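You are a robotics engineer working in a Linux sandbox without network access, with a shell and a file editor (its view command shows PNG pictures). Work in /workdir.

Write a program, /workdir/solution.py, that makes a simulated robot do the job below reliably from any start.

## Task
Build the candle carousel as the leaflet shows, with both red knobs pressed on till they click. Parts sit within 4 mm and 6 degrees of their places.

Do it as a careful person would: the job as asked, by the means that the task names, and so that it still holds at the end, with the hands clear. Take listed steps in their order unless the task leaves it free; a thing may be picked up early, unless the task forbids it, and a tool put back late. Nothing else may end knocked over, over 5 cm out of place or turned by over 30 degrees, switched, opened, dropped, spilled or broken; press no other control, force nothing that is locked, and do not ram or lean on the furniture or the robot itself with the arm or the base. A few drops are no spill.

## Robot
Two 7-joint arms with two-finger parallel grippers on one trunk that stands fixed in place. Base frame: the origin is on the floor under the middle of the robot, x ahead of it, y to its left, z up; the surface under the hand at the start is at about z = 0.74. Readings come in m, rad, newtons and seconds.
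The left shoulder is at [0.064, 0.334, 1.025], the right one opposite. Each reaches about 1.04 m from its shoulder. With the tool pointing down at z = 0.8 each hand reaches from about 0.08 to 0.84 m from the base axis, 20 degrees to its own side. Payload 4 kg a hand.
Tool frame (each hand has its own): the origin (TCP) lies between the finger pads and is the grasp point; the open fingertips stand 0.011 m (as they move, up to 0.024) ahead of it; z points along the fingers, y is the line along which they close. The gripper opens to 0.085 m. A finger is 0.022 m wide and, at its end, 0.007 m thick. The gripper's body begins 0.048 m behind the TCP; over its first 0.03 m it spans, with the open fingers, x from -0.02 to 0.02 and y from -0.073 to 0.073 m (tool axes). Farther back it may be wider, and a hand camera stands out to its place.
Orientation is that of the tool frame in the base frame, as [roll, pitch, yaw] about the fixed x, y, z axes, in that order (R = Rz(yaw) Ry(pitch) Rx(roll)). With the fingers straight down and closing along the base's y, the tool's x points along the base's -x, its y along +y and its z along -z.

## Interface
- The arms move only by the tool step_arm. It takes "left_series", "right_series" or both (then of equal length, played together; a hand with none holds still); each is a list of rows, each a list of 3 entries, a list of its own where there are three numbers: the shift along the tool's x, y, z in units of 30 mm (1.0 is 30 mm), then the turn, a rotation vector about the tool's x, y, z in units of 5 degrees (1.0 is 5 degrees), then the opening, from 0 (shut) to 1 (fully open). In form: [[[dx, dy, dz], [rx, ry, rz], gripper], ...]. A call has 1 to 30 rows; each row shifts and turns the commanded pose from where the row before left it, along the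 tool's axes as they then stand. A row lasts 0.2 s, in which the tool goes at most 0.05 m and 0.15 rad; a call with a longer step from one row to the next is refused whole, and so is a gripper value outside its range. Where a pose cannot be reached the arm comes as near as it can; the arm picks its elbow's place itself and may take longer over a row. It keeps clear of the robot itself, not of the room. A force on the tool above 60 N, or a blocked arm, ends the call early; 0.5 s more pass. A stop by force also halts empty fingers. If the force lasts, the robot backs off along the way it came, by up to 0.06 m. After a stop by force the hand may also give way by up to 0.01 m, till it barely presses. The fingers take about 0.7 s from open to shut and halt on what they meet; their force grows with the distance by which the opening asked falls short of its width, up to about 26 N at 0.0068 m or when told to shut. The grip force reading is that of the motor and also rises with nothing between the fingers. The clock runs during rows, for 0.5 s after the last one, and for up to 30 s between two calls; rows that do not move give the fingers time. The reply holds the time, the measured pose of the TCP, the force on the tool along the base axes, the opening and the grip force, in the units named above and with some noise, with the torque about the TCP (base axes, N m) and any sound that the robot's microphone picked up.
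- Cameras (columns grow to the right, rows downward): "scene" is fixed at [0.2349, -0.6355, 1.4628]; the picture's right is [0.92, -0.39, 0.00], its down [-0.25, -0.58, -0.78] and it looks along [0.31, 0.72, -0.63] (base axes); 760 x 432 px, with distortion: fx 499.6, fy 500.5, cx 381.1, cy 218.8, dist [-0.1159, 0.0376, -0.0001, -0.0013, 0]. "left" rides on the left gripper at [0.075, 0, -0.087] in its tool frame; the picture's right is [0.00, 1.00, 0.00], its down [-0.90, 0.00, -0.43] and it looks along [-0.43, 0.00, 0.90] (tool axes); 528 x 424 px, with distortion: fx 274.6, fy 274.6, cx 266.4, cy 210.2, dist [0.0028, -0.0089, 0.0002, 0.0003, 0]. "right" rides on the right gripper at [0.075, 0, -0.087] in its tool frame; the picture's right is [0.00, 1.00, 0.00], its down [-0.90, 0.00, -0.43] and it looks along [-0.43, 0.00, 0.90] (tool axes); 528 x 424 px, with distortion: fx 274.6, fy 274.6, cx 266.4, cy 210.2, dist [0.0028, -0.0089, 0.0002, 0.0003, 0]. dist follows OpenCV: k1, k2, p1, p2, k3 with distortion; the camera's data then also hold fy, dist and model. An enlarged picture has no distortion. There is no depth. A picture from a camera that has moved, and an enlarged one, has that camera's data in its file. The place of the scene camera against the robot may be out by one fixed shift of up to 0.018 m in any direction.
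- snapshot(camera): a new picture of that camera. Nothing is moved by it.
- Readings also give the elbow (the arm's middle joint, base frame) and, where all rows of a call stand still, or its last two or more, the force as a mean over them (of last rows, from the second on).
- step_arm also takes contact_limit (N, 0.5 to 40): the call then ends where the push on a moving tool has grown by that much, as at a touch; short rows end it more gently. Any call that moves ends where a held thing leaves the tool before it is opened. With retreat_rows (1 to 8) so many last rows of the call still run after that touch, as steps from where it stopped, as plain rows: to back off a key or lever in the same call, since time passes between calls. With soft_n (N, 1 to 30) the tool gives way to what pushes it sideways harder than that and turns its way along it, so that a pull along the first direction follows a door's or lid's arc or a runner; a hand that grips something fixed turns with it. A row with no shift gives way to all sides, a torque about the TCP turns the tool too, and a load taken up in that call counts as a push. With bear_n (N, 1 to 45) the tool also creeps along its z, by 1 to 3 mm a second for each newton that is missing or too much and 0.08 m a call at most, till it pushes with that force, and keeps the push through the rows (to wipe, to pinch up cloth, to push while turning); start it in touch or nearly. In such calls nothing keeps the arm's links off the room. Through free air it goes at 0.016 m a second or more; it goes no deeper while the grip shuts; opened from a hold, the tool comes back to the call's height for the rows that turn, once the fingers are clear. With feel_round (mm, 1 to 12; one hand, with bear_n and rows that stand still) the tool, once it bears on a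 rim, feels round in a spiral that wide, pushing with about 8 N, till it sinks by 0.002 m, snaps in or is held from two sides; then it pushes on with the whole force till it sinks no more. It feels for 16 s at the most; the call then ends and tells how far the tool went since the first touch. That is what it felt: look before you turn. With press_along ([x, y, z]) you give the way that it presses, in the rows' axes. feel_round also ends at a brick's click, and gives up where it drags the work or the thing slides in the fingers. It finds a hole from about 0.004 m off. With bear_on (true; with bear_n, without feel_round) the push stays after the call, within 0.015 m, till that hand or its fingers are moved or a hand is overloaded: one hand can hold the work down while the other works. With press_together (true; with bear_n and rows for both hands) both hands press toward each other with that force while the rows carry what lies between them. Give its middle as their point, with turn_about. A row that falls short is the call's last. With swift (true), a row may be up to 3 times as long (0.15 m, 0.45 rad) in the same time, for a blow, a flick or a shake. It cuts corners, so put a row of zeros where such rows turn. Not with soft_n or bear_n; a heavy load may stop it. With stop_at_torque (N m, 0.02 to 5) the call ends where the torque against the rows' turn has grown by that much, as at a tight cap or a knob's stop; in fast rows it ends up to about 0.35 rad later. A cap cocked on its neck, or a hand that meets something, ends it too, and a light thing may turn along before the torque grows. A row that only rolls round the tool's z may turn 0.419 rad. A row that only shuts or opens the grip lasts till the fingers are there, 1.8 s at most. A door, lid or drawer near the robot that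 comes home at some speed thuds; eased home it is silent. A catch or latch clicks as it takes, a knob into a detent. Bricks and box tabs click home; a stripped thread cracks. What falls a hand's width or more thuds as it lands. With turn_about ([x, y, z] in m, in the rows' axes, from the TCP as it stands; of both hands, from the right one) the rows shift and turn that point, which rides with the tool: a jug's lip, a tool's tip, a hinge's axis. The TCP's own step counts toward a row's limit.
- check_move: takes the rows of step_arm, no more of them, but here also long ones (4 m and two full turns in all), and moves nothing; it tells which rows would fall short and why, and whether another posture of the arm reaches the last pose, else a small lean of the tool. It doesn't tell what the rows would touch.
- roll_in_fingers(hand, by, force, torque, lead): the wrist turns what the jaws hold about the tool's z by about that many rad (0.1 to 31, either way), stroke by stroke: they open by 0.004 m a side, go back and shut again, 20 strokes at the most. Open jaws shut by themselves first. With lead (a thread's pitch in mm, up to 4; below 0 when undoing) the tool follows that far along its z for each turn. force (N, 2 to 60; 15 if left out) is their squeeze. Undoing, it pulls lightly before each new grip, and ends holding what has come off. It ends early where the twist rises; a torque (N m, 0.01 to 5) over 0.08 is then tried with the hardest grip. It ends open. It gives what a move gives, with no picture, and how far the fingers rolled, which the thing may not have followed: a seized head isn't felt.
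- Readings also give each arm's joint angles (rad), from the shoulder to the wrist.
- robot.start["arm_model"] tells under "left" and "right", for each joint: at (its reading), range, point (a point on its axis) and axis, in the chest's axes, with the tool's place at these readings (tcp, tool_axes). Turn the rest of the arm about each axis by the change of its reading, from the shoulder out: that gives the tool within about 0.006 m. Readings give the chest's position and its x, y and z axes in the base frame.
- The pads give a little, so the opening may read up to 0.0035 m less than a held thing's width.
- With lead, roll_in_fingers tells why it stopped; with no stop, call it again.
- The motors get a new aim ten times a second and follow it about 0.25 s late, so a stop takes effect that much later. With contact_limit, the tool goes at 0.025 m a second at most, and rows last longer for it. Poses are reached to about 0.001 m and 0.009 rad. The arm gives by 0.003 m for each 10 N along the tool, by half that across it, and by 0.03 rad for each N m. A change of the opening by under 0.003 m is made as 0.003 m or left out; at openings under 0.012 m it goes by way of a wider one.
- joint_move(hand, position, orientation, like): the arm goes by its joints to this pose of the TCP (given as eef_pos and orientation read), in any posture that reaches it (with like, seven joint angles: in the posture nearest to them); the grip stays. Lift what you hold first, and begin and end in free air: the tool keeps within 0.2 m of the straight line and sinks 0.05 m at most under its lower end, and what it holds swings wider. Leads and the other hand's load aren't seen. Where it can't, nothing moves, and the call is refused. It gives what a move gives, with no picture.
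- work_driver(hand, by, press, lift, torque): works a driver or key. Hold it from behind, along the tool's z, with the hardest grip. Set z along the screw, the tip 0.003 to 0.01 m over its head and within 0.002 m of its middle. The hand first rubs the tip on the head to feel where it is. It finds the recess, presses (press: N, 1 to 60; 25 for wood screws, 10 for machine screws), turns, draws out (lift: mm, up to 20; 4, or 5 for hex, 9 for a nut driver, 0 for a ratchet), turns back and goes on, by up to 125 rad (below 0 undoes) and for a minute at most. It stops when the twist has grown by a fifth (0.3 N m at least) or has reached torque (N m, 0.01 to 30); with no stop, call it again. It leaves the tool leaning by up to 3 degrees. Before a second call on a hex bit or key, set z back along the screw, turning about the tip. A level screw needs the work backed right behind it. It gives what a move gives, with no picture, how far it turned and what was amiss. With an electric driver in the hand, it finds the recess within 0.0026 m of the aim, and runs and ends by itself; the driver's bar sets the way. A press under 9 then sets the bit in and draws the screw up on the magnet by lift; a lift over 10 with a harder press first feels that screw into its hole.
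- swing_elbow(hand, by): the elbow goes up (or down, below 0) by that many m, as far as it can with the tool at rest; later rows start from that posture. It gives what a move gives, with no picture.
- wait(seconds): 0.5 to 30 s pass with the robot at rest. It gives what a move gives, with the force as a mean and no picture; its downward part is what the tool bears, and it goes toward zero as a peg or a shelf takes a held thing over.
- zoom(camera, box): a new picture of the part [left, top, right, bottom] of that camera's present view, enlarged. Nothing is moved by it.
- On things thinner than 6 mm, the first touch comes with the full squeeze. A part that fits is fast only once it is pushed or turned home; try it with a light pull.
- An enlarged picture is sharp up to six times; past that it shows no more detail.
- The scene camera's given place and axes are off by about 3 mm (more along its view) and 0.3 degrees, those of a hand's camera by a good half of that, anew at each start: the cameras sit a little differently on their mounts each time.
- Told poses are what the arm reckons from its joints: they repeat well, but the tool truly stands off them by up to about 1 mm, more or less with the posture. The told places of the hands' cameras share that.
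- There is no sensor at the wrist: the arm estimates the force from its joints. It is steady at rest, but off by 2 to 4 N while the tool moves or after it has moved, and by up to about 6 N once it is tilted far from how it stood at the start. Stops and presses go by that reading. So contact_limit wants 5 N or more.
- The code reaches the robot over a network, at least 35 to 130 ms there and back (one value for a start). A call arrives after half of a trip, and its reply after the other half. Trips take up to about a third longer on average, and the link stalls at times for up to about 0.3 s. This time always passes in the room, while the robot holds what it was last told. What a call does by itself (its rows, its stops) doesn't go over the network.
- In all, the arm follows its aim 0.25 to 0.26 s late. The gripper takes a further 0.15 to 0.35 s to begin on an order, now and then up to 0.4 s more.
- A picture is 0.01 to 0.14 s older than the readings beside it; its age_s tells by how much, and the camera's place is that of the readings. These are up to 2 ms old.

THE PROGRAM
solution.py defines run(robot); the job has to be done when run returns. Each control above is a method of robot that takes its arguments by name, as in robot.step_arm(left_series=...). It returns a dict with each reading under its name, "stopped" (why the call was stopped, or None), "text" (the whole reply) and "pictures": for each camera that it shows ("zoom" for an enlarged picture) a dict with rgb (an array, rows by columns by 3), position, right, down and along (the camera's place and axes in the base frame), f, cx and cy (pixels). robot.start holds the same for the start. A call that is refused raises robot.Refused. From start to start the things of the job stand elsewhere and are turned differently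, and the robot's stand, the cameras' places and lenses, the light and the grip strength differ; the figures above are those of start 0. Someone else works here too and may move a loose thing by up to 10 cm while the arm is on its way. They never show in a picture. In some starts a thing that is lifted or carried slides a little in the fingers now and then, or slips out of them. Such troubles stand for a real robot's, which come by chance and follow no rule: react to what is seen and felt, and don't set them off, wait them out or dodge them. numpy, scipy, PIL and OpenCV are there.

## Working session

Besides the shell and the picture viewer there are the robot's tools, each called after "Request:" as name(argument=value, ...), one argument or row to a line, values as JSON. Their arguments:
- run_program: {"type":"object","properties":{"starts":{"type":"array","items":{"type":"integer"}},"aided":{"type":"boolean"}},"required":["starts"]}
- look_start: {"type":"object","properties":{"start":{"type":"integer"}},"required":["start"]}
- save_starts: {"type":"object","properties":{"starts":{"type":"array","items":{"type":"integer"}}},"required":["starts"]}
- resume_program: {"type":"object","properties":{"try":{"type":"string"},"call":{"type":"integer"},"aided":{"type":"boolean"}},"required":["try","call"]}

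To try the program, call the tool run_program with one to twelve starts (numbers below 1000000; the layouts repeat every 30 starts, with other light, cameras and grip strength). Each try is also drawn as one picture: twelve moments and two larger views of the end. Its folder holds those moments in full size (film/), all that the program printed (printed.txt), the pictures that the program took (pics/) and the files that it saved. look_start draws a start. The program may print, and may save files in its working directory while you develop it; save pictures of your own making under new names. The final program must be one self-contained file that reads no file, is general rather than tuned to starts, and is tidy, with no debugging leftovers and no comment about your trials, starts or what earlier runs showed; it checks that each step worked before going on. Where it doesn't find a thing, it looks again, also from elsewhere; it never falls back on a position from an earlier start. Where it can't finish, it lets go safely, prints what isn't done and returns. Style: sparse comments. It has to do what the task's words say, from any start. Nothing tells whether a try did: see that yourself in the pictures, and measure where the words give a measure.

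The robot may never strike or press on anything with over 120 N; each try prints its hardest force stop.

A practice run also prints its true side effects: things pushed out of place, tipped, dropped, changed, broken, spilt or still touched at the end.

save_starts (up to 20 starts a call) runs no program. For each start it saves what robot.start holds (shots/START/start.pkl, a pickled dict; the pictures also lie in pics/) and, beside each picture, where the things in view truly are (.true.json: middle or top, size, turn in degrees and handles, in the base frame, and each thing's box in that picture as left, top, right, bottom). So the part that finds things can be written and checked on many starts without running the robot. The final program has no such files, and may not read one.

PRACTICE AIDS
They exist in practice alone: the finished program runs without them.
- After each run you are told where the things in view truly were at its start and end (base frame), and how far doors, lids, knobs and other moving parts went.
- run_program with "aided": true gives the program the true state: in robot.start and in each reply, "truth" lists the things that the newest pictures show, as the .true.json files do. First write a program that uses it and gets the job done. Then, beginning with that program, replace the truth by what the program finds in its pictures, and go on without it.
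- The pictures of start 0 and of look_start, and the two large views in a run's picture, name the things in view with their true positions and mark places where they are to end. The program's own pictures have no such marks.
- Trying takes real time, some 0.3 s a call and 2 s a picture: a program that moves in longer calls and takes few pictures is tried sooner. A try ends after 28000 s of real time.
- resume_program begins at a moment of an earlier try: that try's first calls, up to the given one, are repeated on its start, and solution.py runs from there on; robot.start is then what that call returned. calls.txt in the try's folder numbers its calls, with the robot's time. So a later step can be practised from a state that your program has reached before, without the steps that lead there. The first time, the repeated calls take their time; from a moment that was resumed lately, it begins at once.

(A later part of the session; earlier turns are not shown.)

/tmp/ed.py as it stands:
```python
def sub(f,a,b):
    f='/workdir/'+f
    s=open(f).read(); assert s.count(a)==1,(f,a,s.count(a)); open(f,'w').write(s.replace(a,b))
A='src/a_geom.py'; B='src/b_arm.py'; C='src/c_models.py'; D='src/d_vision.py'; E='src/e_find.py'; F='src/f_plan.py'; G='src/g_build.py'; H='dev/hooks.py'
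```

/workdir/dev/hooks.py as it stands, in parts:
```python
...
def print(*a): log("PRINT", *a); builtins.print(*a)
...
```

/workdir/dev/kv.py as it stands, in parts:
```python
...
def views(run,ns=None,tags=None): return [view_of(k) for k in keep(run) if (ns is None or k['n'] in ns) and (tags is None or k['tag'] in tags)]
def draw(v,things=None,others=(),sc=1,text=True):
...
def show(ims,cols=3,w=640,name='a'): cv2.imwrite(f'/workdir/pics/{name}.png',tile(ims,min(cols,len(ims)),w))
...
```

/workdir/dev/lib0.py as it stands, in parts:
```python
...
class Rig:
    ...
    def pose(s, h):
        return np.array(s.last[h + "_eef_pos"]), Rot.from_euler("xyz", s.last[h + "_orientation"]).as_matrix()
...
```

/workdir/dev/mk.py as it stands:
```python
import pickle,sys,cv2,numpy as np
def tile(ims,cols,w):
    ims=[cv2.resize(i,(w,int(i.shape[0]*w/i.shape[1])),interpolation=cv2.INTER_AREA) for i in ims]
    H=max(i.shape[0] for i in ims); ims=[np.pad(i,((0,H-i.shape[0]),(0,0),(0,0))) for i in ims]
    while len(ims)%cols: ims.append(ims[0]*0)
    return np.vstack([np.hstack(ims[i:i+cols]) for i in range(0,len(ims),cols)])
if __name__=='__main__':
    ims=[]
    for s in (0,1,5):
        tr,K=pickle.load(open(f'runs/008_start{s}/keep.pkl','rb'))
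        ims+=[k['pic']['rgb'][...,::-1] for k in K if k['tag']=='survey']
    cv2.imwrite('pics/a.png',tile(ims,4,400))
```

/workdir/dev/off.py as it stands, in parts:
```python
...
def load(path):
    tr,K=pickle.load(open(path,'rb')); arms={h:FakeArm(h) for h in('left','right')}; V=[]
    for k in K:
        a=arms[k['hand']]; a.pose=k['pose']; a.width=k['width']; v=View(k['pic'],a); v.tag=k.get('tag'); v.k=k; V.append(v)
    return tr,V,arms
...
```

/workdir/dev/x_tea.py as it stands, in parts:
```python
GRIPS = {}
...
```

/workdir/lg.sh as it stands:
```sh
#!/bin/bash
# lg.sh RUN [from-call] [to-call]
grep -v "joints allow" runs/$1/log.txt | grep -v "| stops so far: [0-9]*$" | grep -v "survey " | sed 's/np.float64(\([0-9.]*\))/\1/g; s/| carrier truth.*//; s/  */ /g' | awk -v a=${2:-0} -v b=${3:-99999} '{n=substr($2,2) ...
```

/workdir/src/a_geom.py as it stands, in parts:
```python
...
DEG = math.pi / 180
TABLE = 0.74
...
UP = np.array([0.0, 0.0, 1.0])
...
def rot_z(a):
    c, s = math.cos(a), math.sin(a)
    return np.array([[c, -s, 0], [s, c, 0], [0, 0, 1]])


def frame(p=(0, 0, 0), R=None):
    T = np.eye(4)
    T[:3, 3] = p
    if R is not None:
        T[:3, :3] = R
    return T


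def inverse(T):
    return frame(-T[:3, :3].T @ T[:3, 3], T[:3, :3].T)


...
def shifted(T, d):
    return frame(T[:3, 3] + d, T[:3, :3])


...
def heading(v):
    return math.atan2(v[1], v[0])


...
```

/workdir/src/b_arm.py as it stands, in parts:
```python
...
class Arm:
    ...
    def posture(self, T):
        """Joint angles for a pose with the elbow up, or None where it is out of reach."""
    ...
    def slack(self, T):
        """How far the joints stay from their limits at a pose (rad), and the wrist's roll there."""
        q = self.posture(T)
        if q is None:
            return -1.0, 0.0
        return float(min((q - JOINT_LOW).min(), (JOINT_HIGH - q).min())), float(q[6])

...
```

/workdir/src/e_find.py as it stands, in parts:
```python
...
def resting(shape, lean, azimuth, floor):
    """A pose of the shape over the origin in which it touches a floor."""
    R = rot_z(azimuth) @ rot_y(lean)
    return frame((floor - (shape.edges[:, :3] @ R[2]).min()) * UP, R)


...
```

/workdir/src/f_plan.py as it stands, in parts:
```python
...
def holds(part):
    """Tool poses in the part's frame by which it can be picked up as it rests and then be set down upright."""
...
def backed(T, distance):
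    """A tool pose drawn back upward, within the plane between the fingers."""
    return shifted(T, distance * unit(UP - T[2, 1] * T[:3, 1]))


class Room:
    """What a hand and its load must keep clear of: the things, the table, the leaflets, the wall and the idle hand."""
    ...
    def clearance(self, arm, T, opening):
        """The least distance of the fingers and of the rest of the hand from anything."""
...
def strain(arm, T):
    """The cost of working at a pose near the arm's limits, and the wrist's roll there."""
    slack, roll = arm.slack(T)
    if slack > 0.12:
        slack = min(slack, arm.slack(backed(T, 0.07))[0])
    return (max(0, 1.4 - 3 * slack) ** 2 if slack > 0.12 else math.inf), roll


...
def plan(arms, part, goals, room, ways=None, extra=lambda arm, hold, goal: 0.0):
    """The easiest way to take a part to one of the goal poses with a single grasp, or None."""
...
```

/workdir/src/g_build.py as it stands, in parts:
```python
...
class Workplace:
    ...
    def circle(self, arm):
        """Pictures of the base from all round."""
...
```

```bash
cd /workdir && ls runs pics dev shots | head -120; cat dev/kv.py; cat dev/q1.py
```

```text
dev:
hooks.py
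k0.py
k1.py
kv.py
lib0.py
log.py
m1.py
mk.py
o1.py
o10.py
o11.py
o2.py
o3.py
o4.py
o5.py
o6.py
o7.py
o8.py
o9.py
off.py
p1.py
p2.py
pfit.py
q1.py
rect.py
s1.py
s2.py
s3.py
t1.py
t2.py
t3.py
t4.py
t5.py
t6.py
x_press.py
x_tea.py

pics:
a.png
b.png
m0.png
m1.png
m2.png
m3.png

runs:
002_start0
003_start2
004_start3
005_start3
006_start3
007_start3
008_start0
008_start1
008_start5
009_start10
009_start13
009_start14
009_start16
009_start19
009_start2
009_start3
009_start4
009_start6
009_start7
009_start8
009_start9
010_start3
010_start4
011_start0
011_start1
011_start3
011_start4
012_start4
013_start0
013_start1
013_start10
013_start13
013_start14
013_start2
013_start3
013_start5
013_start6
013_start7
013_start8
013_start9
014_start13

shots:
0
1
10
11
12
13
14
15
16
17
18
19
2
3
4
5
6
7
8
9
import pickle,sys,glob,time
exec(''.join(open(f).read() for f in sorted(glob.glob('/workdir/src/[a-g]_*.py'))))
from mk import tile
np.set_printoptions(precision=2,suppress=True,linewidth=200)
SH={s.name:s for s in (BASE,TURNTABLE,BRIDGE,TREE,SNOWMAN,TEALIGHT,PILLAR,KNOB,FAN,BLOCK)}
NAMES={'carousel base':BASE,'carousel turntable':TURNTABLE,'turned fir tree':TREE,'turned snowman':SNOWMAN,'carousel pillar':PILLAR,'carousel bridge':BRIDGE,'carousel fan':FAN,'carousel tealight':TEALIGHT,'ball knob':KNOB,'spindle block':BLOCK}
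class FA: pass
def view_of(k):
    a=FA(); a.name=k['hand']; a.pose=k['pose']; a.width=k['width']; a.camera_error,a.offset,a.table_colour=k['cal']
    p=k['pic']; T=p['told']
    v=View(dict(rgb=cv2.imdecode(p['rgb'],1),f=p['f'],cx=p['centre'][0],cy=p['centre'][1],right=T[:3,0],down=T[:3,1],along=T[:3,2],position=T[:3,3]),a)
    v.k=k; v.n=k['n']; v.tag=k['tag']; v.things=[Thing(SH[n],P) for n,P in k['things']]
    v.held=v.things[k['held']] if k['held'] is not None else None; v.built=v.things[:k['nbuilt']]
    return v
def keep(run): return pickle.load(open(f'/workdir/runs/{run}/keep.pkl','rb'))
def views(run,ns=None,tags=None): return [view_of(k) for k in keep(run) if (ns is None or k['n'] in ns) and (tags is None or k['tag'] in tags)]
def draw(v,things=None,others=(),sc=1,text=True):
    things=v.things if things is None else things
    im=cv2.resize(v.rgb[...,::-1],None,fx=sc,fy=sc,interpolation=cv2.INTER_CUBIC).copy()
    for t in things:
        P,n=v.edges_of([t],[o for o in [*things,*others] if o is not t])
        if len(P)==0: continue
        off,m=v.match(P,n,0.2*MM); uv,size=v.project(P)
        for (x,y),o,mm,z in zip(uv,off,m,size):
            ok=mm>0.25 and abs(o)<max(0.45*MM,1.2*z)
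            cv2.circle(im,(int(((x+0.5)*sc-0.5)*16),int(((y+0.5)*sc-0.5)*16)),14,(0,255,0) if ok else (255,0,255),-1,cv2.LINE_AA,4)
    if text: cv2.putText(im,f'{v.n} {v.tag} {v.arm.name[0]}',(8,24),0,0.8,(0,255,255),2)
    return im
PAL=np.array([[0,0,255],[0,255,0],[0,140,200],[255,255,255],[255,0,200],[0,0,0],[255,255,0],[90,40,0]])
def classes(v): return np.clip(v.colours@PAL,0,255).astype(np.uint8)
def show(ims,cols=3,w=640,name='a'): cv2.imwrite(f'/workdir/pics/{name}.png',tile(ims,min(cols,len(ims)),w))
if __name__=='__main__':
    ims=[]
    for a in sys.argv[1:]:
        if a.startswith('-'): continue
        run,ns=a.split(':')
        if ns=='': print([(k['n'],k['tag']) for k in keep(run)]); continue
        for v in views(run,set(map(int,ns.split(',')))):
            ims.append(draw(v,[] if '-raw' in sys.argv else None,sc=2))
            if '-c' in sys.argv: ims.append(classes(v))
    if ims: show(ims,2 if len(ims)<=4 else 3,900 if len(ims)<=4 else 640)
import glob,pickle,json,sys,time
exec(''.join(open(f).read() for f in sorted(glob.glob('/workdir/src/[a-f]_*.py'))))
np.set_printoptions(precision=3,suppress=True,linewidth=200)
NAMES={'carousel base':BASE,'carousel turntable':TURNTABLE,'turned fir tree':TREE,'turned snowman':SNOWMAN,'carousel pillar':PILLAR,'carousel bridge':BRIDGE,'carousel fan':FAN,'carousel tealight':TEALIGHT,'ball knob':KNOB,'spindle block':BLOCK}
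class Rb: pass
def layout(s):
    st=pickle.load(open(f'/workdir/shots/{s}/start.pkl','rb')); rb=Rb(); rb.start=st
    arms=[Arm(rb,h) for h in('left','right')]
    ts={}
    for f in glob.glob(f'/workdir/shots/{s}/pics/*.true.json'):
        for t in json.load(open(f))['things']:
            if t['name'] in NAMES: ts[(t['name'],tuple(t['centre']))]=t
    things=[]
    for t in ts.values():
        sh=NAMES[t['name']]
        T=frame([*t['centre'][:2],t['foot_top_z'][0]],rot_z(t['yaw']*DEG if sh in(BASE,BLOCK,BRIDGE,FAN,SNOWMAN) else 0))
        if sh is TURNTABLE and t['tilt']>3: T[2,3]=0.74
        things.append(Thing(sh,T))
    return arms,things
if __name__=='__main__':
  for s in map(int,sys.argv[1:]):
    arms,things=layout(s); out=[]; t0=time.time()
    base=[t for t in things if t.shape is BASE][0]
    def do(part,locals_,spins=None):
        goals=[base.pose@L@frame(R=rot_z(a)) for L in locals_ for a in GRIPS[part.shape].spins]
        room=Room([t for t in things if t is not part and not (part.shape in (SNOWMAN,TREE) and t.shape in (SNOWMAN,TREE) and t.pose[2,3]>0.76)],max(0.58,max(t.points[:,1].max() for t in things)+0.02))
        m=plan(arms,part,goals,room)
        if m is None: out.append(part.shape.name+' NONE'); part.pose=goals[0]; return
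        tilt=math.asin(-m.hold[2,0])/DEG
        arm=m.arm; arm.commanded=backed(part.pose@m.hold,0.03); arm.opening=0.0
        load=apply(inverse(m.hold),part.shape.skin[::5,:3])
        try: r=room.route(arm,backed(goals[m.goal]@m.hold,GRIPS[part.shape].entry+0.02),arm.commanded[2,3],load); h='%.2f'%max(T[2,3] for T in r)
        except Trouble: h='NOROUTE'
        out.append(f'{part.shape.name[:4]} {m.arm.name[0]} {tilt:.0f} c{m.cost:.1f} {h}')
        part.pose=goals[m.goal]
    of=lambda sh: sorted([t for t in things if t.shape is sh],key=lambda t:t.pose[1,3])
    def pair(sh,L):
        L=sorted(L,key=lambda l:(base.pose@l)[1,3]); P=list(zip(of(sh),L))
        for p,l in sorted(P,key=lambda x:-norm((base.pose@x[1]-x[0].pose)[:2,3])): do(p,[l])
    for t in of(TURNTABLE): do(t,[frame([0,0,0.007])])
    for sh,side in ((SNOWMAN,-1),(TREE,1)):
        for t in of(sh):
            do(t,[frame(R=rot_z(a))@frame([0,side*0.03,0.0285]) for a in AZIMUTHS]); t.pose=base.pose@frame([0,side*0.03,0.0285])
    pair(TEALIGHT,[frame([k*RING_X,RING_Y,0.02]) for k in(-1,1)])
    pair(PILLAR,[frame([k*POST_X,0,0.007]) for k in(-1,1)])
    for t in of(BRIDGE): do(t,[frame([0,0,0.14])])
    pair(KNOB,[frame([k*POST_X,0,0.15]) for k in(-1,1)])
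    for t in of(FAN): do(t,[frame([0,0,0.171])])
    print(s,len(things),' | '.join(out),round(time.time()-t0),flush=True)
```

View /workdir/start0/pics/000_scene.png

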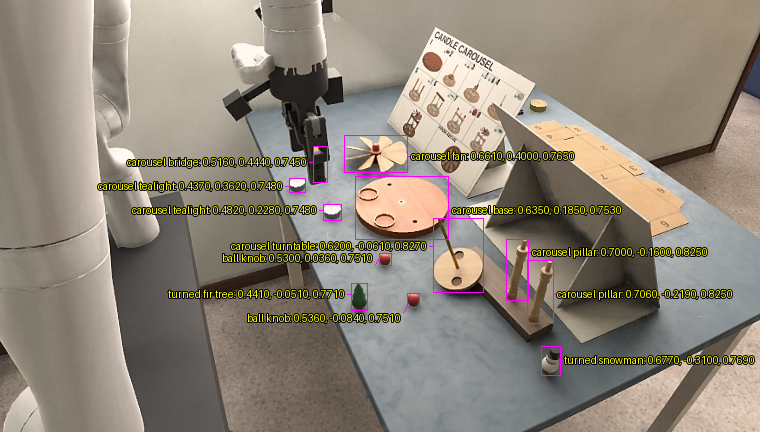

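```bash
cd /workdir && PYTHONPATH=/tmp python3 - <<'E'
from ed import *
sub(A,'''    return frame(-T[:3, :3].T @ T[:3, 3], T[:3, :3].T)''','''    return np.linalg.inv(T)''')
E
./lg.sh 013_start1 | tail -32; echo; ./lg.sh 013_start14 | tail -22; cd dev; python3 kv.py 013_start1: 013_start14:
```

```text
 393.8 #221 plan pillar right tilt 15 cost 0.08 goal 8 cpu 0.1
 407.7 #226 confirm pillar 0.92 moved [0. 0.4 0. ] 1.0 deg truth d[1.4 0. 0.5] tilt 0.0/0 yaw 1/-87
 411.7 #228 creep False off [-0.2 0.2 -0.4] dF [ 1.6 -0.8 0. ]
 413.0 #229 creep False off [ 0.1 -0. -0.3] dF [-1.4 0.6 -0.7]
 414.4 #230 jaws 0.0 -> 18.9 dF [0.1 0. 0.2]
 420.7 #234 reply step_arm stopped in row 7 (right hand): the held thing left the tool; the commanded | 
 420.7 #234 ! drive the pillar has slipped out of the fingers 
 420.7 #234 ! seat the pillar has slipped out of the fingers 
 420.7 #234 PRINT the pillar has slipped out of the fingers; trying again
 438.4 #249 SURVEY changed: [('pillar', '[ 582.2 -313.3 748.4] 89')] views 55
 438.4 #249 plan pillar left tilt -60 cost 1.00 goal 0 cpu 0.0
 438.4 #249 ! drive the left hand finds no free way 
 438.4 #249 ! seat the left hand finds no free way 
 438.4 #249 PRINT the left hand finds no free way; trying again
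 438.4 #249 plan pillar left tilt 60 cost 1.29 goal 0 cpu 0.0
 438.4 #249 ! drive the left hand finds no free way 
 438.4 #249 ! seat the left hand finds no free way 
 438.4 #249 PRINT the left hand finds no free way; trying again
 438.4 #249 plan pillar left tilt -60 cost 2.00 goal 0 cpu 0.0
 438.4 #249 ! drive the left hand finds no free way 
 438.4 #249 ! seat the left hand finds no free way 
 438.4 #249 PRINT the left hand finds no free way; trying again
 438.4 #249 plan pillar left tilt 60 cost 2.29 goal 0 cpu 0.0
 438.4 #249 ! drive the left hand finds no free way 
 438.4 #249 ! seat the left hand finds no free way 
 438.4 #249 PRINT the left hand finds no free way; trying again
 438.4 #249 plan pillar left tilt -60 cost 3.00 goal 0 cpu 0.0
 438.4 #249 ! drive the left hand finds no free way 
 438.4 #249 ! seat the left hand finds no free way 
 438.4 #249 PRINT the left hand finds no free way
 438.4 #249 PRINT Not finished: the left hand finds no free way
 454.8 #251 END cpu 64

 356.9 #180 plan tree None cpu 0.3
 356.9 #180 plan tree None cpu 0.3
 356.9 #180 plan tree None cpu 0.3
 356.9 #180 plan tree None cpu 0.3
 356.9 #180 plan tree None cpu 0.3
 356.9 #180 plan tree None cpu 0.3
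 356.9 #180 plan tree None cpu 0.3
 356.9 #180 plan tree None cpu 0.3
 356.9 #180 PRINT there is no way to take hold of the tree; trying again
 380.9 #195 SURVEY changed: [] views 69
 380.9 #195 plan tree None cpu 0.7
 380.9 #195 plan tree None cpu 0.3
 380.9 #195 plan tree None cpu 0.3
 380.9 #195 plan tree None cpu 0.3
 380.9 #195 plan tree None cpu 0.3
 380.9 #195 plan tree None cpu 0.3
 380.9 #195 plan tree None cpu 0.3
 380.9 #195 plan tree None cpu 0.3
 380.9 #195 plan tree None cpu 0.3
 380.9 #195 PRINT there is no way to take hold of the tree
 380.9 #195 PRINT Not finished: there is no way to take hold of the tree
 403.2 #197 END cpu 136
[(9, 'overview'), (10, 'overview'), (13, 'overview'), (14, 'overview'), (19, 'overview'), (20, 'overview'), (23, 'overview'), (24, 'overview'), (27, 'circle'), (29, 'circle'), (31, 'circle'), (35, 'circle'), (38, 'circle'), (42, 'circle'), (45, 'circle'), (47, 'circle'), (51, 'circle'), (53, 'circle'), (58, 'confirm'), (67, 'measure'), (69, 'measure'), (75, 'confirm'), (79, 'confirm'), (83, 'confirm'), (95, 'spin'), (101, 'confirm'), (110, 'measure'), (112, 'measure'), (118, 'confirm'), (124, 'confirm'), (133, 'measure'), (135, 'measure'), (141, 'confirm'), (153, 'spin'), (159, 'confirm'), (168, 'measure'), (170, 'measure'), (176, 'confirm'), (182, 'confirm'), (191, 'measure'), (193, 'measure'), (199, 'confirm'), (204, 'confirm'), (213, 'measure'), (215, 'measure'), (221, 'confirm'), (226, 'confirm'), (237, 'overview'), (238, 'overview'), (240, 'overview'), (241, 'overview'), (244, 'overview'), (245, 'overview'), (248, 'overview'), (249, 'overview')]
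[(9, 'overview'), (10, 'overview'), (12, 'overview'), (13, 'overview'), (17, 'overview'), (18, 'overview'), (20, 'overview'), (21, 'overview'), (24, 'circle'), (27, 'circle'), (30, 'circle'), (33, 'circle'), (36, 'circle'), (41, 'circle'), (43, 'circle'), (46, 'circle'), (50, 'circle'), (52, 'circle'), (56, 'confirm'), (64, 'measure'), (66, 'measure'), (72, 'confirm'), (76, 'confirm'), (80, 'confirm'), (92, 'spin'), (96, 'confirm'), (105, 'measure'), (107, 'measure'), (113, 'confirm'), (116, 'overview'), (117, 'overview'), (120, 'overview'), (121, 'overview'), (126, 'overview'), (127, 'overview'), (130, 'overview'), (131, 'overview'), (134, 'overview'), (135, 'overview'), (138, 'overview'), (139, 'overview'), (144, 'overview'), (145, 'overview'), (147, 'overview'), (148, 'overview'), (150, 'overview'), (151, 'overview'), (154, 'overview'), (155, 'overview'), (159, 'overview'), (160, 'overview'), (163, 'overview'), (164, 'overview'), (167, 'overview'), (168, 'overview'), (171, 'overview'), (172, 'overview'), (176, 'overview'), (177, 'overview'), (179, 'overview'), (180, 'overview'), (182, 'overview'), (183, 'overview'), (186, 'overview'), (187, 'overview'), (191, 'overview'), (192, 'overview'), (194, 'overview'), (195, 'overview')]
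```

```bash
cd /workdir/dev && cat > r1.py <<'E'
from kv import *
class Rb: pass
def arms_of(s):
    st=pickle.load(open(f'/workdir/shots/{s}/start.pkl','rb')); rb=Rb(); rb.start=st
    return [Arm(rb,h) for h in('left','right')]
if __name__=='__main__':
    arms=arms_of(14)
    v=views('013_start14',{195})[0]
    for t in v.things: print(t.shape.name,t.pose[:3,3]*1000,heading(t.pose[:3,0])/DEG)
    tree=[t for t in v.things if t.shape is TREE][0]
    room=Room([t for t in v.things if t is not tree],0.6)
    for hold in holds(tree):
        T=tree.pose@hold
        for arm in arms:
            e=strain(arm,T)[0]
            if e<math.inf: print(arm.name,'az %.0f tilt %.0f'%(heading(-T[:3,0])/DEG,math.asin(-hold[2,0])/DEG),'%.2f'%e,[np.round(np.array(room.clearance(arm,backed(T,h),GRIPS[TREE].opening))*1000) for h in (0,0.02,0.05,0.09)])
    show([draw(x,sc=2) for x in views('013_start14',{56,194,195,191})],2,900)
E
python3 r1.py | cut -c1-170 | head -70
```

```text
base [592.75   8.59 740.31] -86.09087296191167
turntable [592.76   8.63 747.21] -41.26205037761966
snowman [572.96 -13.92 768.7 ] -41.26205037761966
fan [653.38 284.74 740.  ] -0.3163290686000206
block [ 653.6  -311.86  740.  ] 91.62353846346443
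pillar [ 655.64 -401.98  749.  ] 1.1920701837023122
pillar [ 654.15 -342.1   749.  ] 0.0318852614201971
bridge [472.38 203.46 740.  ] 144.9122622293468
tealight [421.34  60.44 740.  ] -0.3284459764639041
tealight [ 466.56 -230.11  740.  ] -0.040275908350826804
tree [ 722.82 -388.71  740.  ] -0.5084862874526095
knob [ 543.49 -432.66  740.  ] -0.22344483684640087
knob [ 593.17 -477.1   740.  ] 0.9432605256279163
right az 14 tilt -0 0.42 [array([ 12., -19.]), array([ 12., -19.]), array([ 12., -19.]), array([ 12., -19.])]
right az 29 tilt -0 0.00 [array([  2., -19.]), array([  2., -19.]), array([  2., -19.]), array([  2., -19.])]
right az 44 tilt -0 0.00 [array([ -5., -23.]), array([ -5., -23.]), array([ -5., -23.]), array([ -5., -23.])]
right az 59 tilt -0 0.00 [array([-10., -31.]), array([-10., -31.]), array([-10., -31.]), array([-10., -31.])]
right az 74 tilt -0 0.00 [array([-10., -34.]), array([-10., -34.]), array([-10., -34.]), array([-10., -34.])]
right az 89 tilt -0 0.00 [array([ -7., -31.]), array([ -7., -31.]), array([ -7., -31.]), array([ -7., -31.])]
right az 104 tilt -0 0.00 [array([-10., -33.]), array([-10., -33.]), array([-10., -33.]), array([-10., -33.])]
right az 119 tilt -0 0.00 [array([-10., -42.]), array([-10., -42.]), array([-10., -41.]), array([-10., -31.])]
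right az 134 tilt -0 0.00 [array([ -6., -51.]), array([ -6., -51.]), array([ -6., -41.]), array([ -6., -39.])]
right az 149 tilt -0 0.00 [array([  2., -53.]), array([  2., -53.]), array([  2., -52.]), array([  2., -52.])]
right az 164 tilt -0 0.00 [array([ 12., -58.]), array([ 12., -58.]), array([ 12., -58.]), array([ 12., -55.])]
right az 179 tilt -0 0.00 [array([ 19., -58.]), array([ 24., -58.]), array([ 24., -58.]), array([ 24., -55.])]
right az -166 tilt -0 0.00 [array([ 12., -58.]), array([ 12., -58.]), array([ 12., -58.]), array([ 12., -55.])]
right az -151 tilt -0 0.00 [array([  2., -53.]), array([  2., -53.]), array([  2., -52.]), array([  2., -52.])]
right az -136 tilt -0 0.00 [array([ -5., -51.]), array([ -5., -51.]), array([ -5., -41.]), array([ -5., -40.])]
right az -121 tilt -0 0.00 [array([-10., -43.]), array([-10., -43.]), array([-10., -41.]), array([-10., -31.])]
right az -106 tilt -0 0.00 [array([-10., -34.]), array([-10., -34.]), array([-10., -34.]), array([-10., -34.])]
right az -91 tilt -0 0.00 [array([ -7., -31.]), array([ -7., -31.]), array([ -7., -31.]), array([ -7., -31.])]
right az -76 tilt -0 0.00 [array([-10., -33.]), array([-10., -33.]), array([-10., -33.]), array([-10., -33.])]
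right az -61 tilt -0 0.00 [array([-10., -31.]), array([-10., -31.]), array([-10., -31.]), array([-10., -31.])]
right az -46 tilt -0 0.00 [array([ -6., -24.]), array([ -6., -24.]), array([ -6., -24.]), array([ -6., -24.])]
right az -31 tilt -0 0.12 [array([  2., -19.]), array([  2., -19.]), array([  2., -19.]), array([  2., -19.])]
right az 14 tilt 15 0.08 [array([ 19., -15.]), array([ 19., -12.]), array([17., -0.]), array([19.,  5.])]
right az 29 tilt 15 0.00 [array([ 8., -8.]), array([ 8., -7.]), array([ 8., -4.]), array([8., 2.])]
right az 44 tilt 15 0.00 [array([ -1., -13.]), array([ -1., -13.]), array([ -1., -13.]), array([ -1., -13.])]
right az 59 tilt 15 0.00 [array([ -6., -23.]), array([ -6., -23.]), array([ -6., -23.]), array([ -6., -23.])]
right az 74 tilt 15 0.00 [array([ -9., -30.]), array([ -9., -30.]), array([ -9., -30.]), array([ -9., -30.])]
right az 89 tilt 15 0.00 [array([ -7., -31.]), array([ -7., -31.]), array([ -7., -31.]), array([ -7., -31.])]
right az 104 tilt 15 0.05 [array([-14., -40.]), array([-14., -40.]), array([-14., -40.]), array([-14., -40.])]
right az 119 tilt 15 0.86 [array([-17., -64.]), array([-17., -61.]), array([-17., -59.]), array([-17., -42.])]
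right az -121 tilt 15 0.22 [array([-17., -65.]), array([-17., -61.]), array([-17., -61.]), array([-17., -42.])]
right az -106 tilt 15 0.00 [array([-14., -41.]), array([-14., -41.]), array([-14., -41.]), array([-14., -41.])]
right az -91 tilt 15 0.00 [array([ -8., -31.]), array([ -8., -31.]), array([ -8., -31.]), array([ -8., -31.])]
right az -76 tilt 15 0.00 [array([ -9., -30.]), array([ -9., -30.]), array([ -9., -30.]), array([ -9., -30.])]
right az -61 tilt 15 0.00 [array([ -6., -24.]), array([ -6., -24.]), array([ -6., -24.]), array([ -6., -24.])]
right az -46 tilt 15 0.00 [array([ -1., -14.]), array([ -1., -14.]), array([ -1., -13.]), array([ -1., -13.])]
right az -31 tilt 15 0.00 [array([  7., -15.]), array([  7., -14.]), array([ 7., -4.]), array([7., 1.])]
right az -16 tilt 15 0.84 [array([18., -5.]), array([18.,  1.]), array([18.,  5.]), array([18.,  5.])]
right az 14 tilt 25 0.05 [array([ 11., -24.]), array([ 11., -16.]), array([10., -4.]), array([19., 13.])]
right az 29 tilt 25 0.00 [array([ 13., -21.]), array([ 13., -14.]), array([13., -8.]), array([13.,  8.])]
right az 44 tilt 25 0.00 [array([  3., -11.]), array([  3., -12.]), array([ 3., -5.]), array([ 3., -5.])]
right az 59 tilt 25 0.00 [array([ -4., -20.]), array([ -4., -20.]), array([ -4., -18.]), array([ -4., -18.])]
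right az 74 tilt 25 0.00 [array([ -7., -27.]), array([ -7., -27.]), array([ -7., -27.]), array([ -7., -27.])]
right az 89 tilt 25 0.00 [array([ -7., -31.]), array([ -7., -31.]), array([ -7., -31.]), array([ -7., -31.])]
right az -106 tilt 25 0.09 [array([-16., -48.]), array([-16., -48.]), array([-16., -48.]), array([-16., -46.])]
right az -91 tilt 25 0.00 [array([ -8., -31.]), array([ -8., -31.]), array([ -8., -31.]), array([ -8., -31.])]
right az -76 tilt 25 0.00 [array([ -7., -27.]), array([ -7., -27.]), array([ -7., -27.]), array([ -7., -27.])]
right az -61 tilt 25 0.00 [array([ -4., -19.]), array([ -4., -19.]), array([ -4., -19.]), array([ -4., -19.])]
right az -46 tilt 25 0.00 [array([ -0., -20.]), array([ -0., -20.]), array([ -1., -18.]), array([ 3., -6.])]
right az -31 tilt 25 0.00 [array([  3., -19.]), array([  3., -18.]), array([  1., -11.]), array([11., 10.])]
right az -16 tilt 25 0.24 [array([ 13., -13.]), array([ 13., -11.]), array([11.,  2.]), array([20., 19.])]
right az 14 tilt 35 0.37 [array([  6., -24.]), array([  6., -19.]), array([  6., -15.]), array([12.,  2.])]
right az 29 tilt 35 0.00 [array([  8., -19.]), array([  8., -18.]), array([  8., -12.]), array([13.,  6.])]
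right az 44 tilt 35 0.00 [array([  1., -20.]), array([  1., -20.]), array([  1., -19.]), array([6., 3.])]
right az 59 tilt 35 0.00 [array([ -5., -20.]), array([ -5., -20.]), array([ -5., -19.]), array([ -1., -12.])]
right az 74 tilt 35 0.00 [array([ -5., -24.]), array([ -5., -24.]), array([ -5., -24.]), array([ -5., -24.])]
right az 89 tilt 35 0.05 [array([ -7., -31.]), array([ -7., -31.]), array([ -7., -31.]), array([ -7., -31.])]
```

View /workdir/pics/a.png

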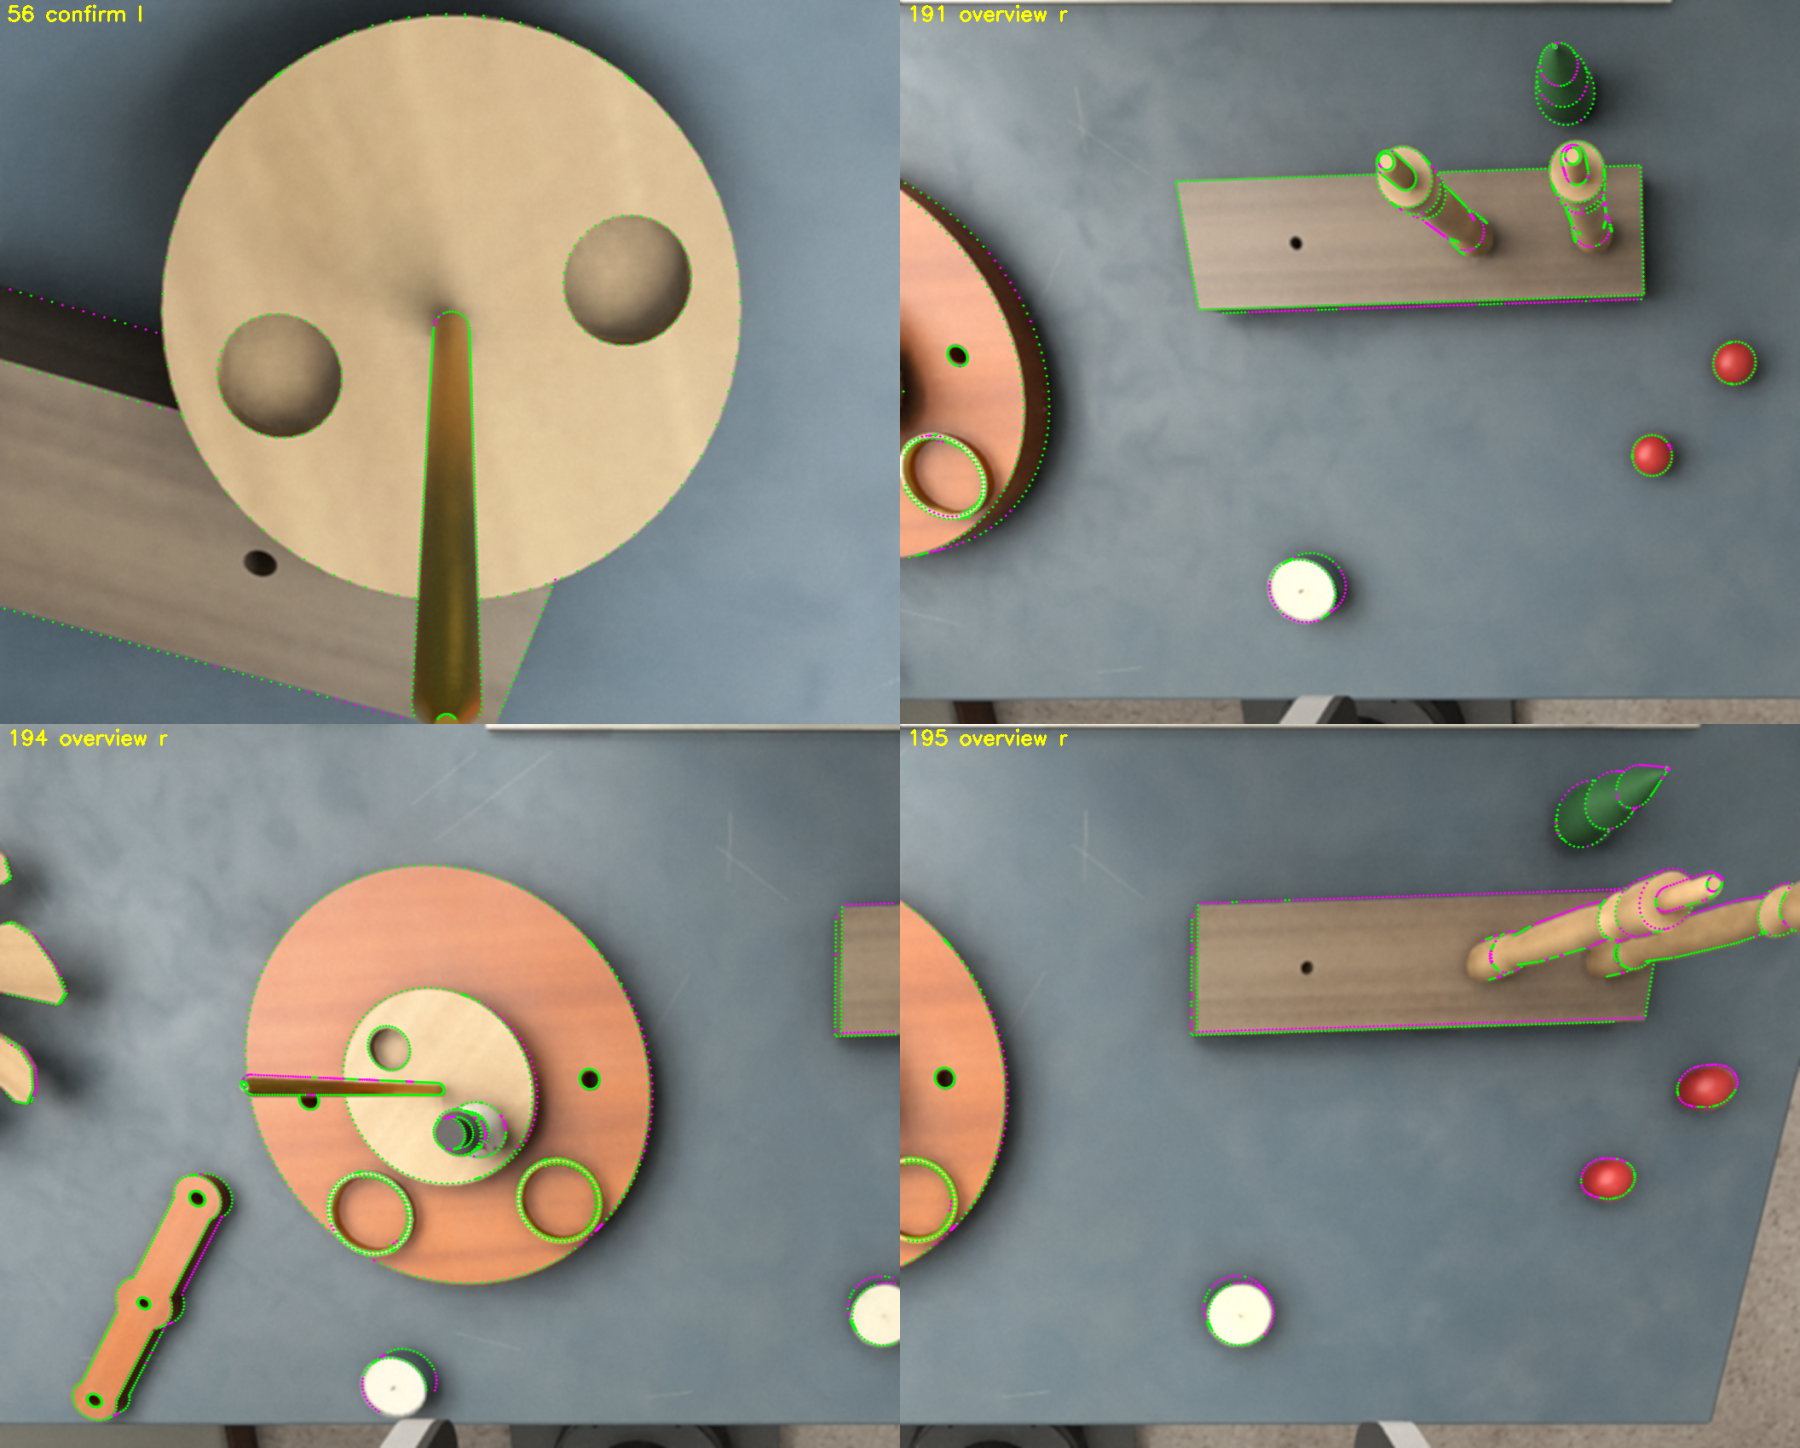

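```bash
cd /workdir/dev && python3 - <<'E'
import glob,json,collections
for s in range(20):
    ts={}
    for f in glob.glob(f'/workdir/shots/{s}/pics/*.true.json'):
        for t in json.load(open(f))['things']:
            ts[(t['name'],tuple(t['centre']))]=t
    if s==0:
        for t in ts.values():
            if not t['name'].startswith(('carousel','turned','ball')): print(t)
    print(s,[(t['name'][:14],t['centre'],t.get('yaw'),t.get('size')) for t in ts.values() if not t['name'].startswith(('carousel','turned','ball','spindle'))])
E
```

```text
0 []
1 []
2 [('box leaflet', [0.861, -0.08, 0.873], 90.0, [0.42, 0.193, 0.265])]
3 []
4 [('box leaflet', [0.861, -0.13, 0.873], 90.0, [0.42, 0.193, 0.265])]
5 []
6 []
7 [('box leaflet', [0.861, -0.28, 0.873], 90.0, [0.42, 0.193, 0.265])]
8 [('box leaflet', [0.861, -0.13, 0.873], 90.0, [0.42, 0.193, 0.265])]
9 []
10 [('box leaflet', [0.861, -0.18, 0.873], 90.0, [0.42, 0.193, 0.265])]
11 []
12 []
13 [('box leaflet', [0.861, -0.13, 0.873], 90.0, [0.42, 0.193, 0.265])]
14 [('box leaflet', [0.861, -0.23, 0.873], 90.0, [0.42, 0.193, 0.265])]
15 [('box leaflet', [0.861, -0.08, 0.873], 90.0, [0.42, 0.193, 0.265])]
16 []
17 []
18 []
19 []
```

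View /workdir/shots/14/pics/000_scene.png

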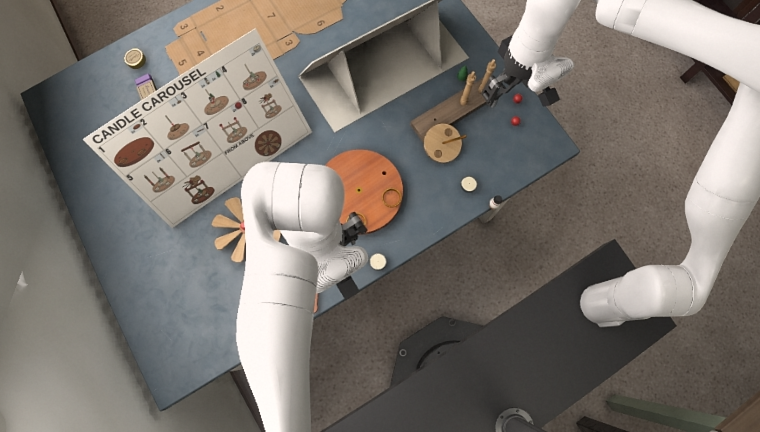

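```bash
cd /workdir/dev && cat > r2.py <<'E'
import pickle,json,numpy as np,cv2
from mk import tile
np.set_printoptions(precision=3,suppress=True)
def cam(s):
    p=pickle.load(open(f'/workdir/shots/{s}/start.pkl','rb'))['pictures']['scene']
    K=np.array([[p['f'],0,p['cx']],[0,p.get('fy',p['f']),p['cy']],[0,0,1]]); d=np.array(p.get('dist',[0]*5),float)
    R=np.column_stack([p['right'],p['down'],p['along']]); return p['rgb'],K,d,R,np.array(p['position'])
rgb,K,d,R,t=cam(14)
for uv,z in (((84,139),1.005),((257,29),1.005),((176,227),.742),((311,131),.742),((299,78),1.005),((334,131),.742),((468,58),.742),((358,112),.742)):
    x=cv2.undistortPoints(np.float32([[uv]]),K,d)[0,0]; r=R@[*x,1]; print(uv,t+r*(z-t[2])/r[2])
ims=[]
for s in (0,1,3,5,6,9,11,12,17):
    rgb,K,d,R,t=cam(s); im=rgb[...,::-1].copy()
    for x,z,c in ((0.7645,0.742,(0,255,0)),(0.83,1.005,(0,0,255)),(0.89,1.005,(255,0,0))):
        P=np.linspace([x,-0.6,z],[x,0.8,z],140); Q=(P-t)@R; Q=Q[(Q[:,2]>0.1)&(np.hypot(Q[:,0],Q[:,1])<1.1*Q[:,2])]
        for u in cv2.projectPoints(Q,np.zeros(3),np.zeros(3),K,d)[0][:,0]: cv2.circle(im,(int(u[0]),int(u[1])),1,c,-1)
    ims.append(im)
cv2.imwrite('/workdir/pics/a.png',tile(ims,3,620))
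E
python3 r2.py
```

```text
(84, 139) [0.923 0.455 1.005]
(257, 29) [0.958 0.032 1.005]
(176, 227) [0.77  0.434 0.742]
(311, 131) [0.814 0.021 0.742]
(299, 78) [0.802 0.014 1.005]
(334, 131) [ 0.782 -0.029  0.742]
(468, 58) [ 0.779 -0.45   0.742]
(358, 112) [ 0.796 -0.109  0.742]
```

View /workdir/pics/a.png

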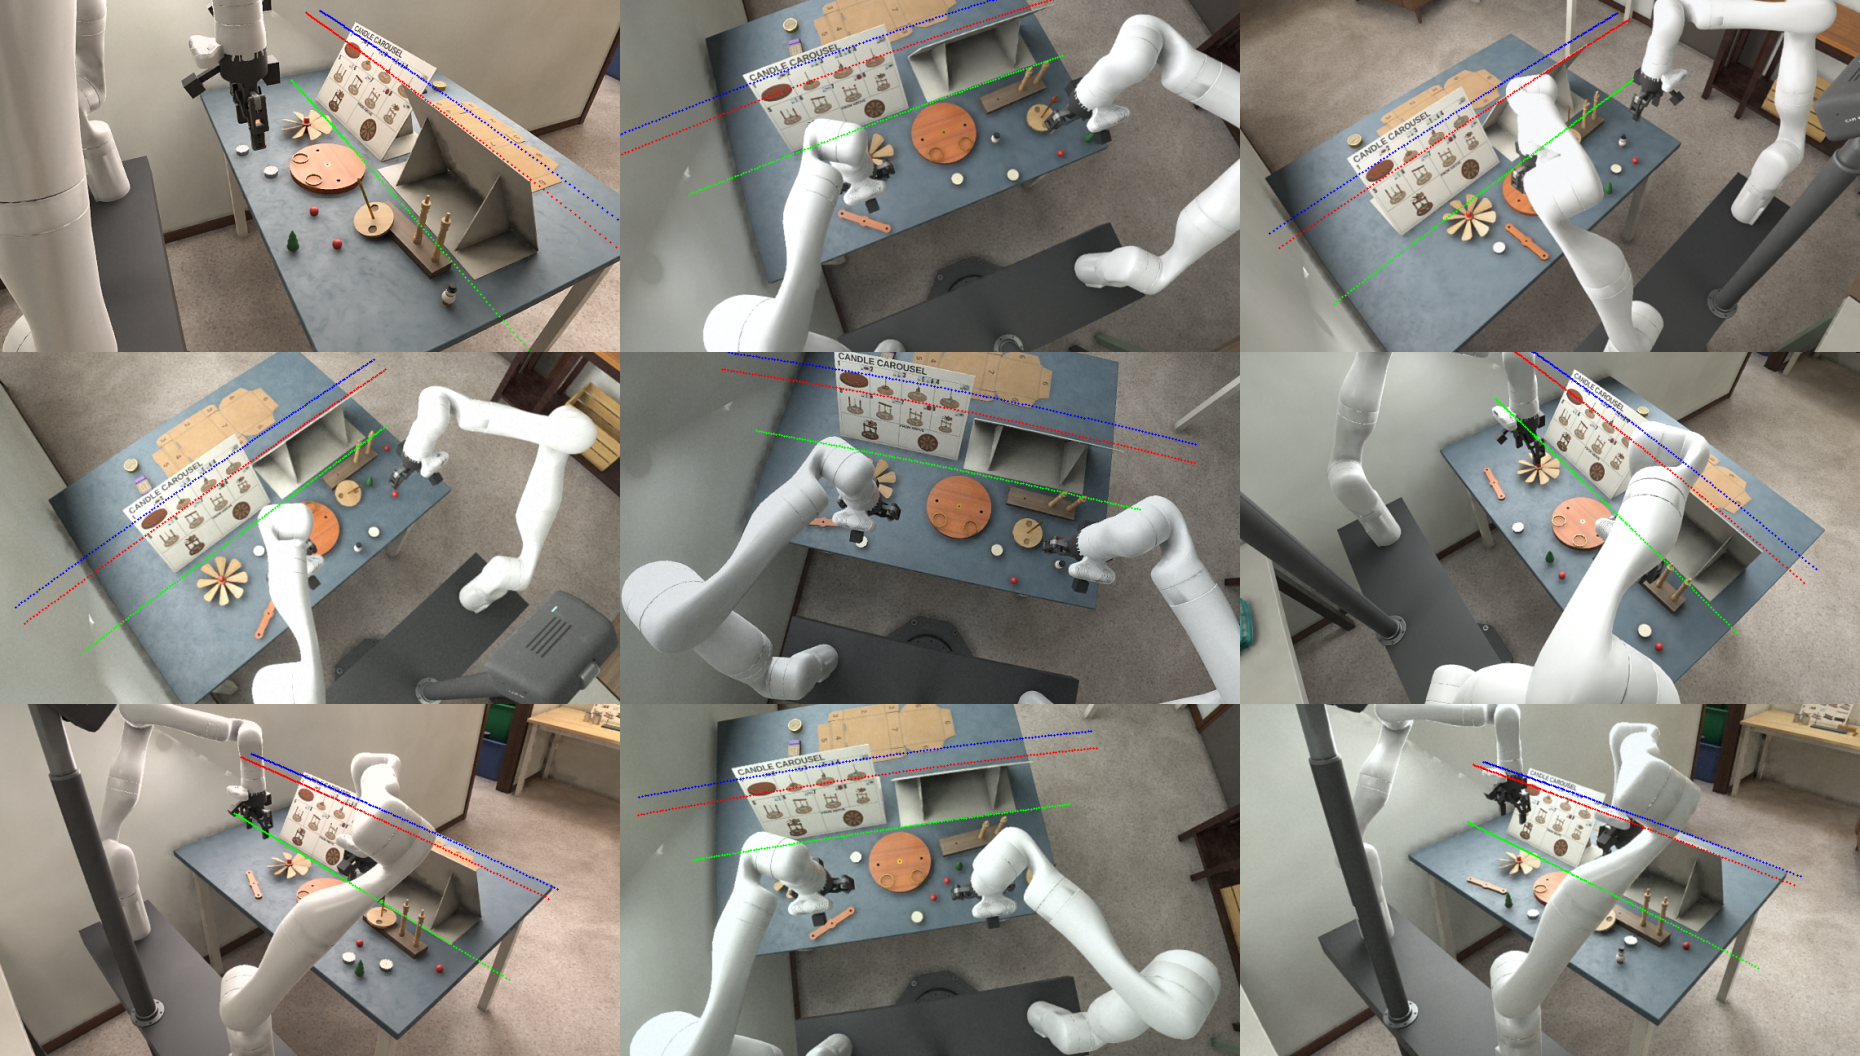

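```bash
cd /workdir/dev && cat > r3.py <<'E'
from r1 import *
arms=arms_of(1)
v=views('013_start1',{249})[0]
ts=v.things
p=[t for t in ts[len(v.built):] if t.shape is PILLAR][0]
print([(t.shape.name,(t.pose[:3,3]*1000).round()) for t in ts])
p.pose=shifted(resting(PILLAR,90*DEG,heading(np.array([0.505-0.582,-0.304+0.313])),TABLE),[0.582,-0.313,0])
base=v.built[0]
for side in(-1,1):
  goals=[base.pose@frame([side*POST_X,0,0.007],rot_z(a)) for a in AZIMUTHS]
  room=Room([t for t in ts if t is not p],0.6)
  for arm in arms:
    m=plan([arm],p,goals,room); print(side,goals[0][:3,3],arm.name,m and m.cost)
    if m:
        T=p.pose@m.hold; print(' tilt',math.asin(-m.hold[2,0])/DEG,T[:3,2],arm.posture(T),arm.posture(goals[m.goal]@m.hold))
        print(' ',[round(arm.slack(shifted(T,h*UP))[0],2) for h in np.arange(0,0.3,0.04)])
E
python3 r3.py
```

```text
[('base', array([640., -78., 740.])), ('turntable', array([640., -78., 747.])), ('snowman', array([610., -77., 769.])), ('tree', array([670., -78., 769.])), ('tealight', array([ 576., -128.,  760.])), ('tealight', array([579., -24., 760.])), ('fan', array([650., 183., 740.])), ('block', array([ 686., -354.,  740.])), ('pillar', array([ 688., -383.,  825.])), ('pillar', array([ 690., -443.,  749.])), ('bridge', array([465., 265., 740.])), ('knob', array([ 614., -482.,  740.])), ('knob', array([ 432., -411.,  740.]))]
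-1 [ 0.64 -0.    0.75] left 1.0089975119331156
 tilt -59.99999999999999 [ 0.5  -0.06 -0.87] [1.21 1.14 0.   0.97 0.62 0.87 1.68] [ 0.08  1.01  0.    1.28 -1.19  1.2   2.21]
  [0.82, 0.81, 0.78, 0.74, 0.68, 0.6, 0.49, 0.34]
-1 [ 0.64 -0.    0.75] right None
1 [ 0.64 -0.15  0.75] left 1.2646995589699093
 tilt -59.99999999999999 [ 0.5  -0.06 -0.87] [1.21 1.14 0.   0.97 0.62 0.87 1.68] [ 1.07  1.08  0.    1.13  1.26  1.07 -2.05]
  [0.82, 0.81, 0.78, 0.74, 0.68, 0.6, 0.49, 0.34]
1 [ 0.64 -0.15  0.75] right None
```

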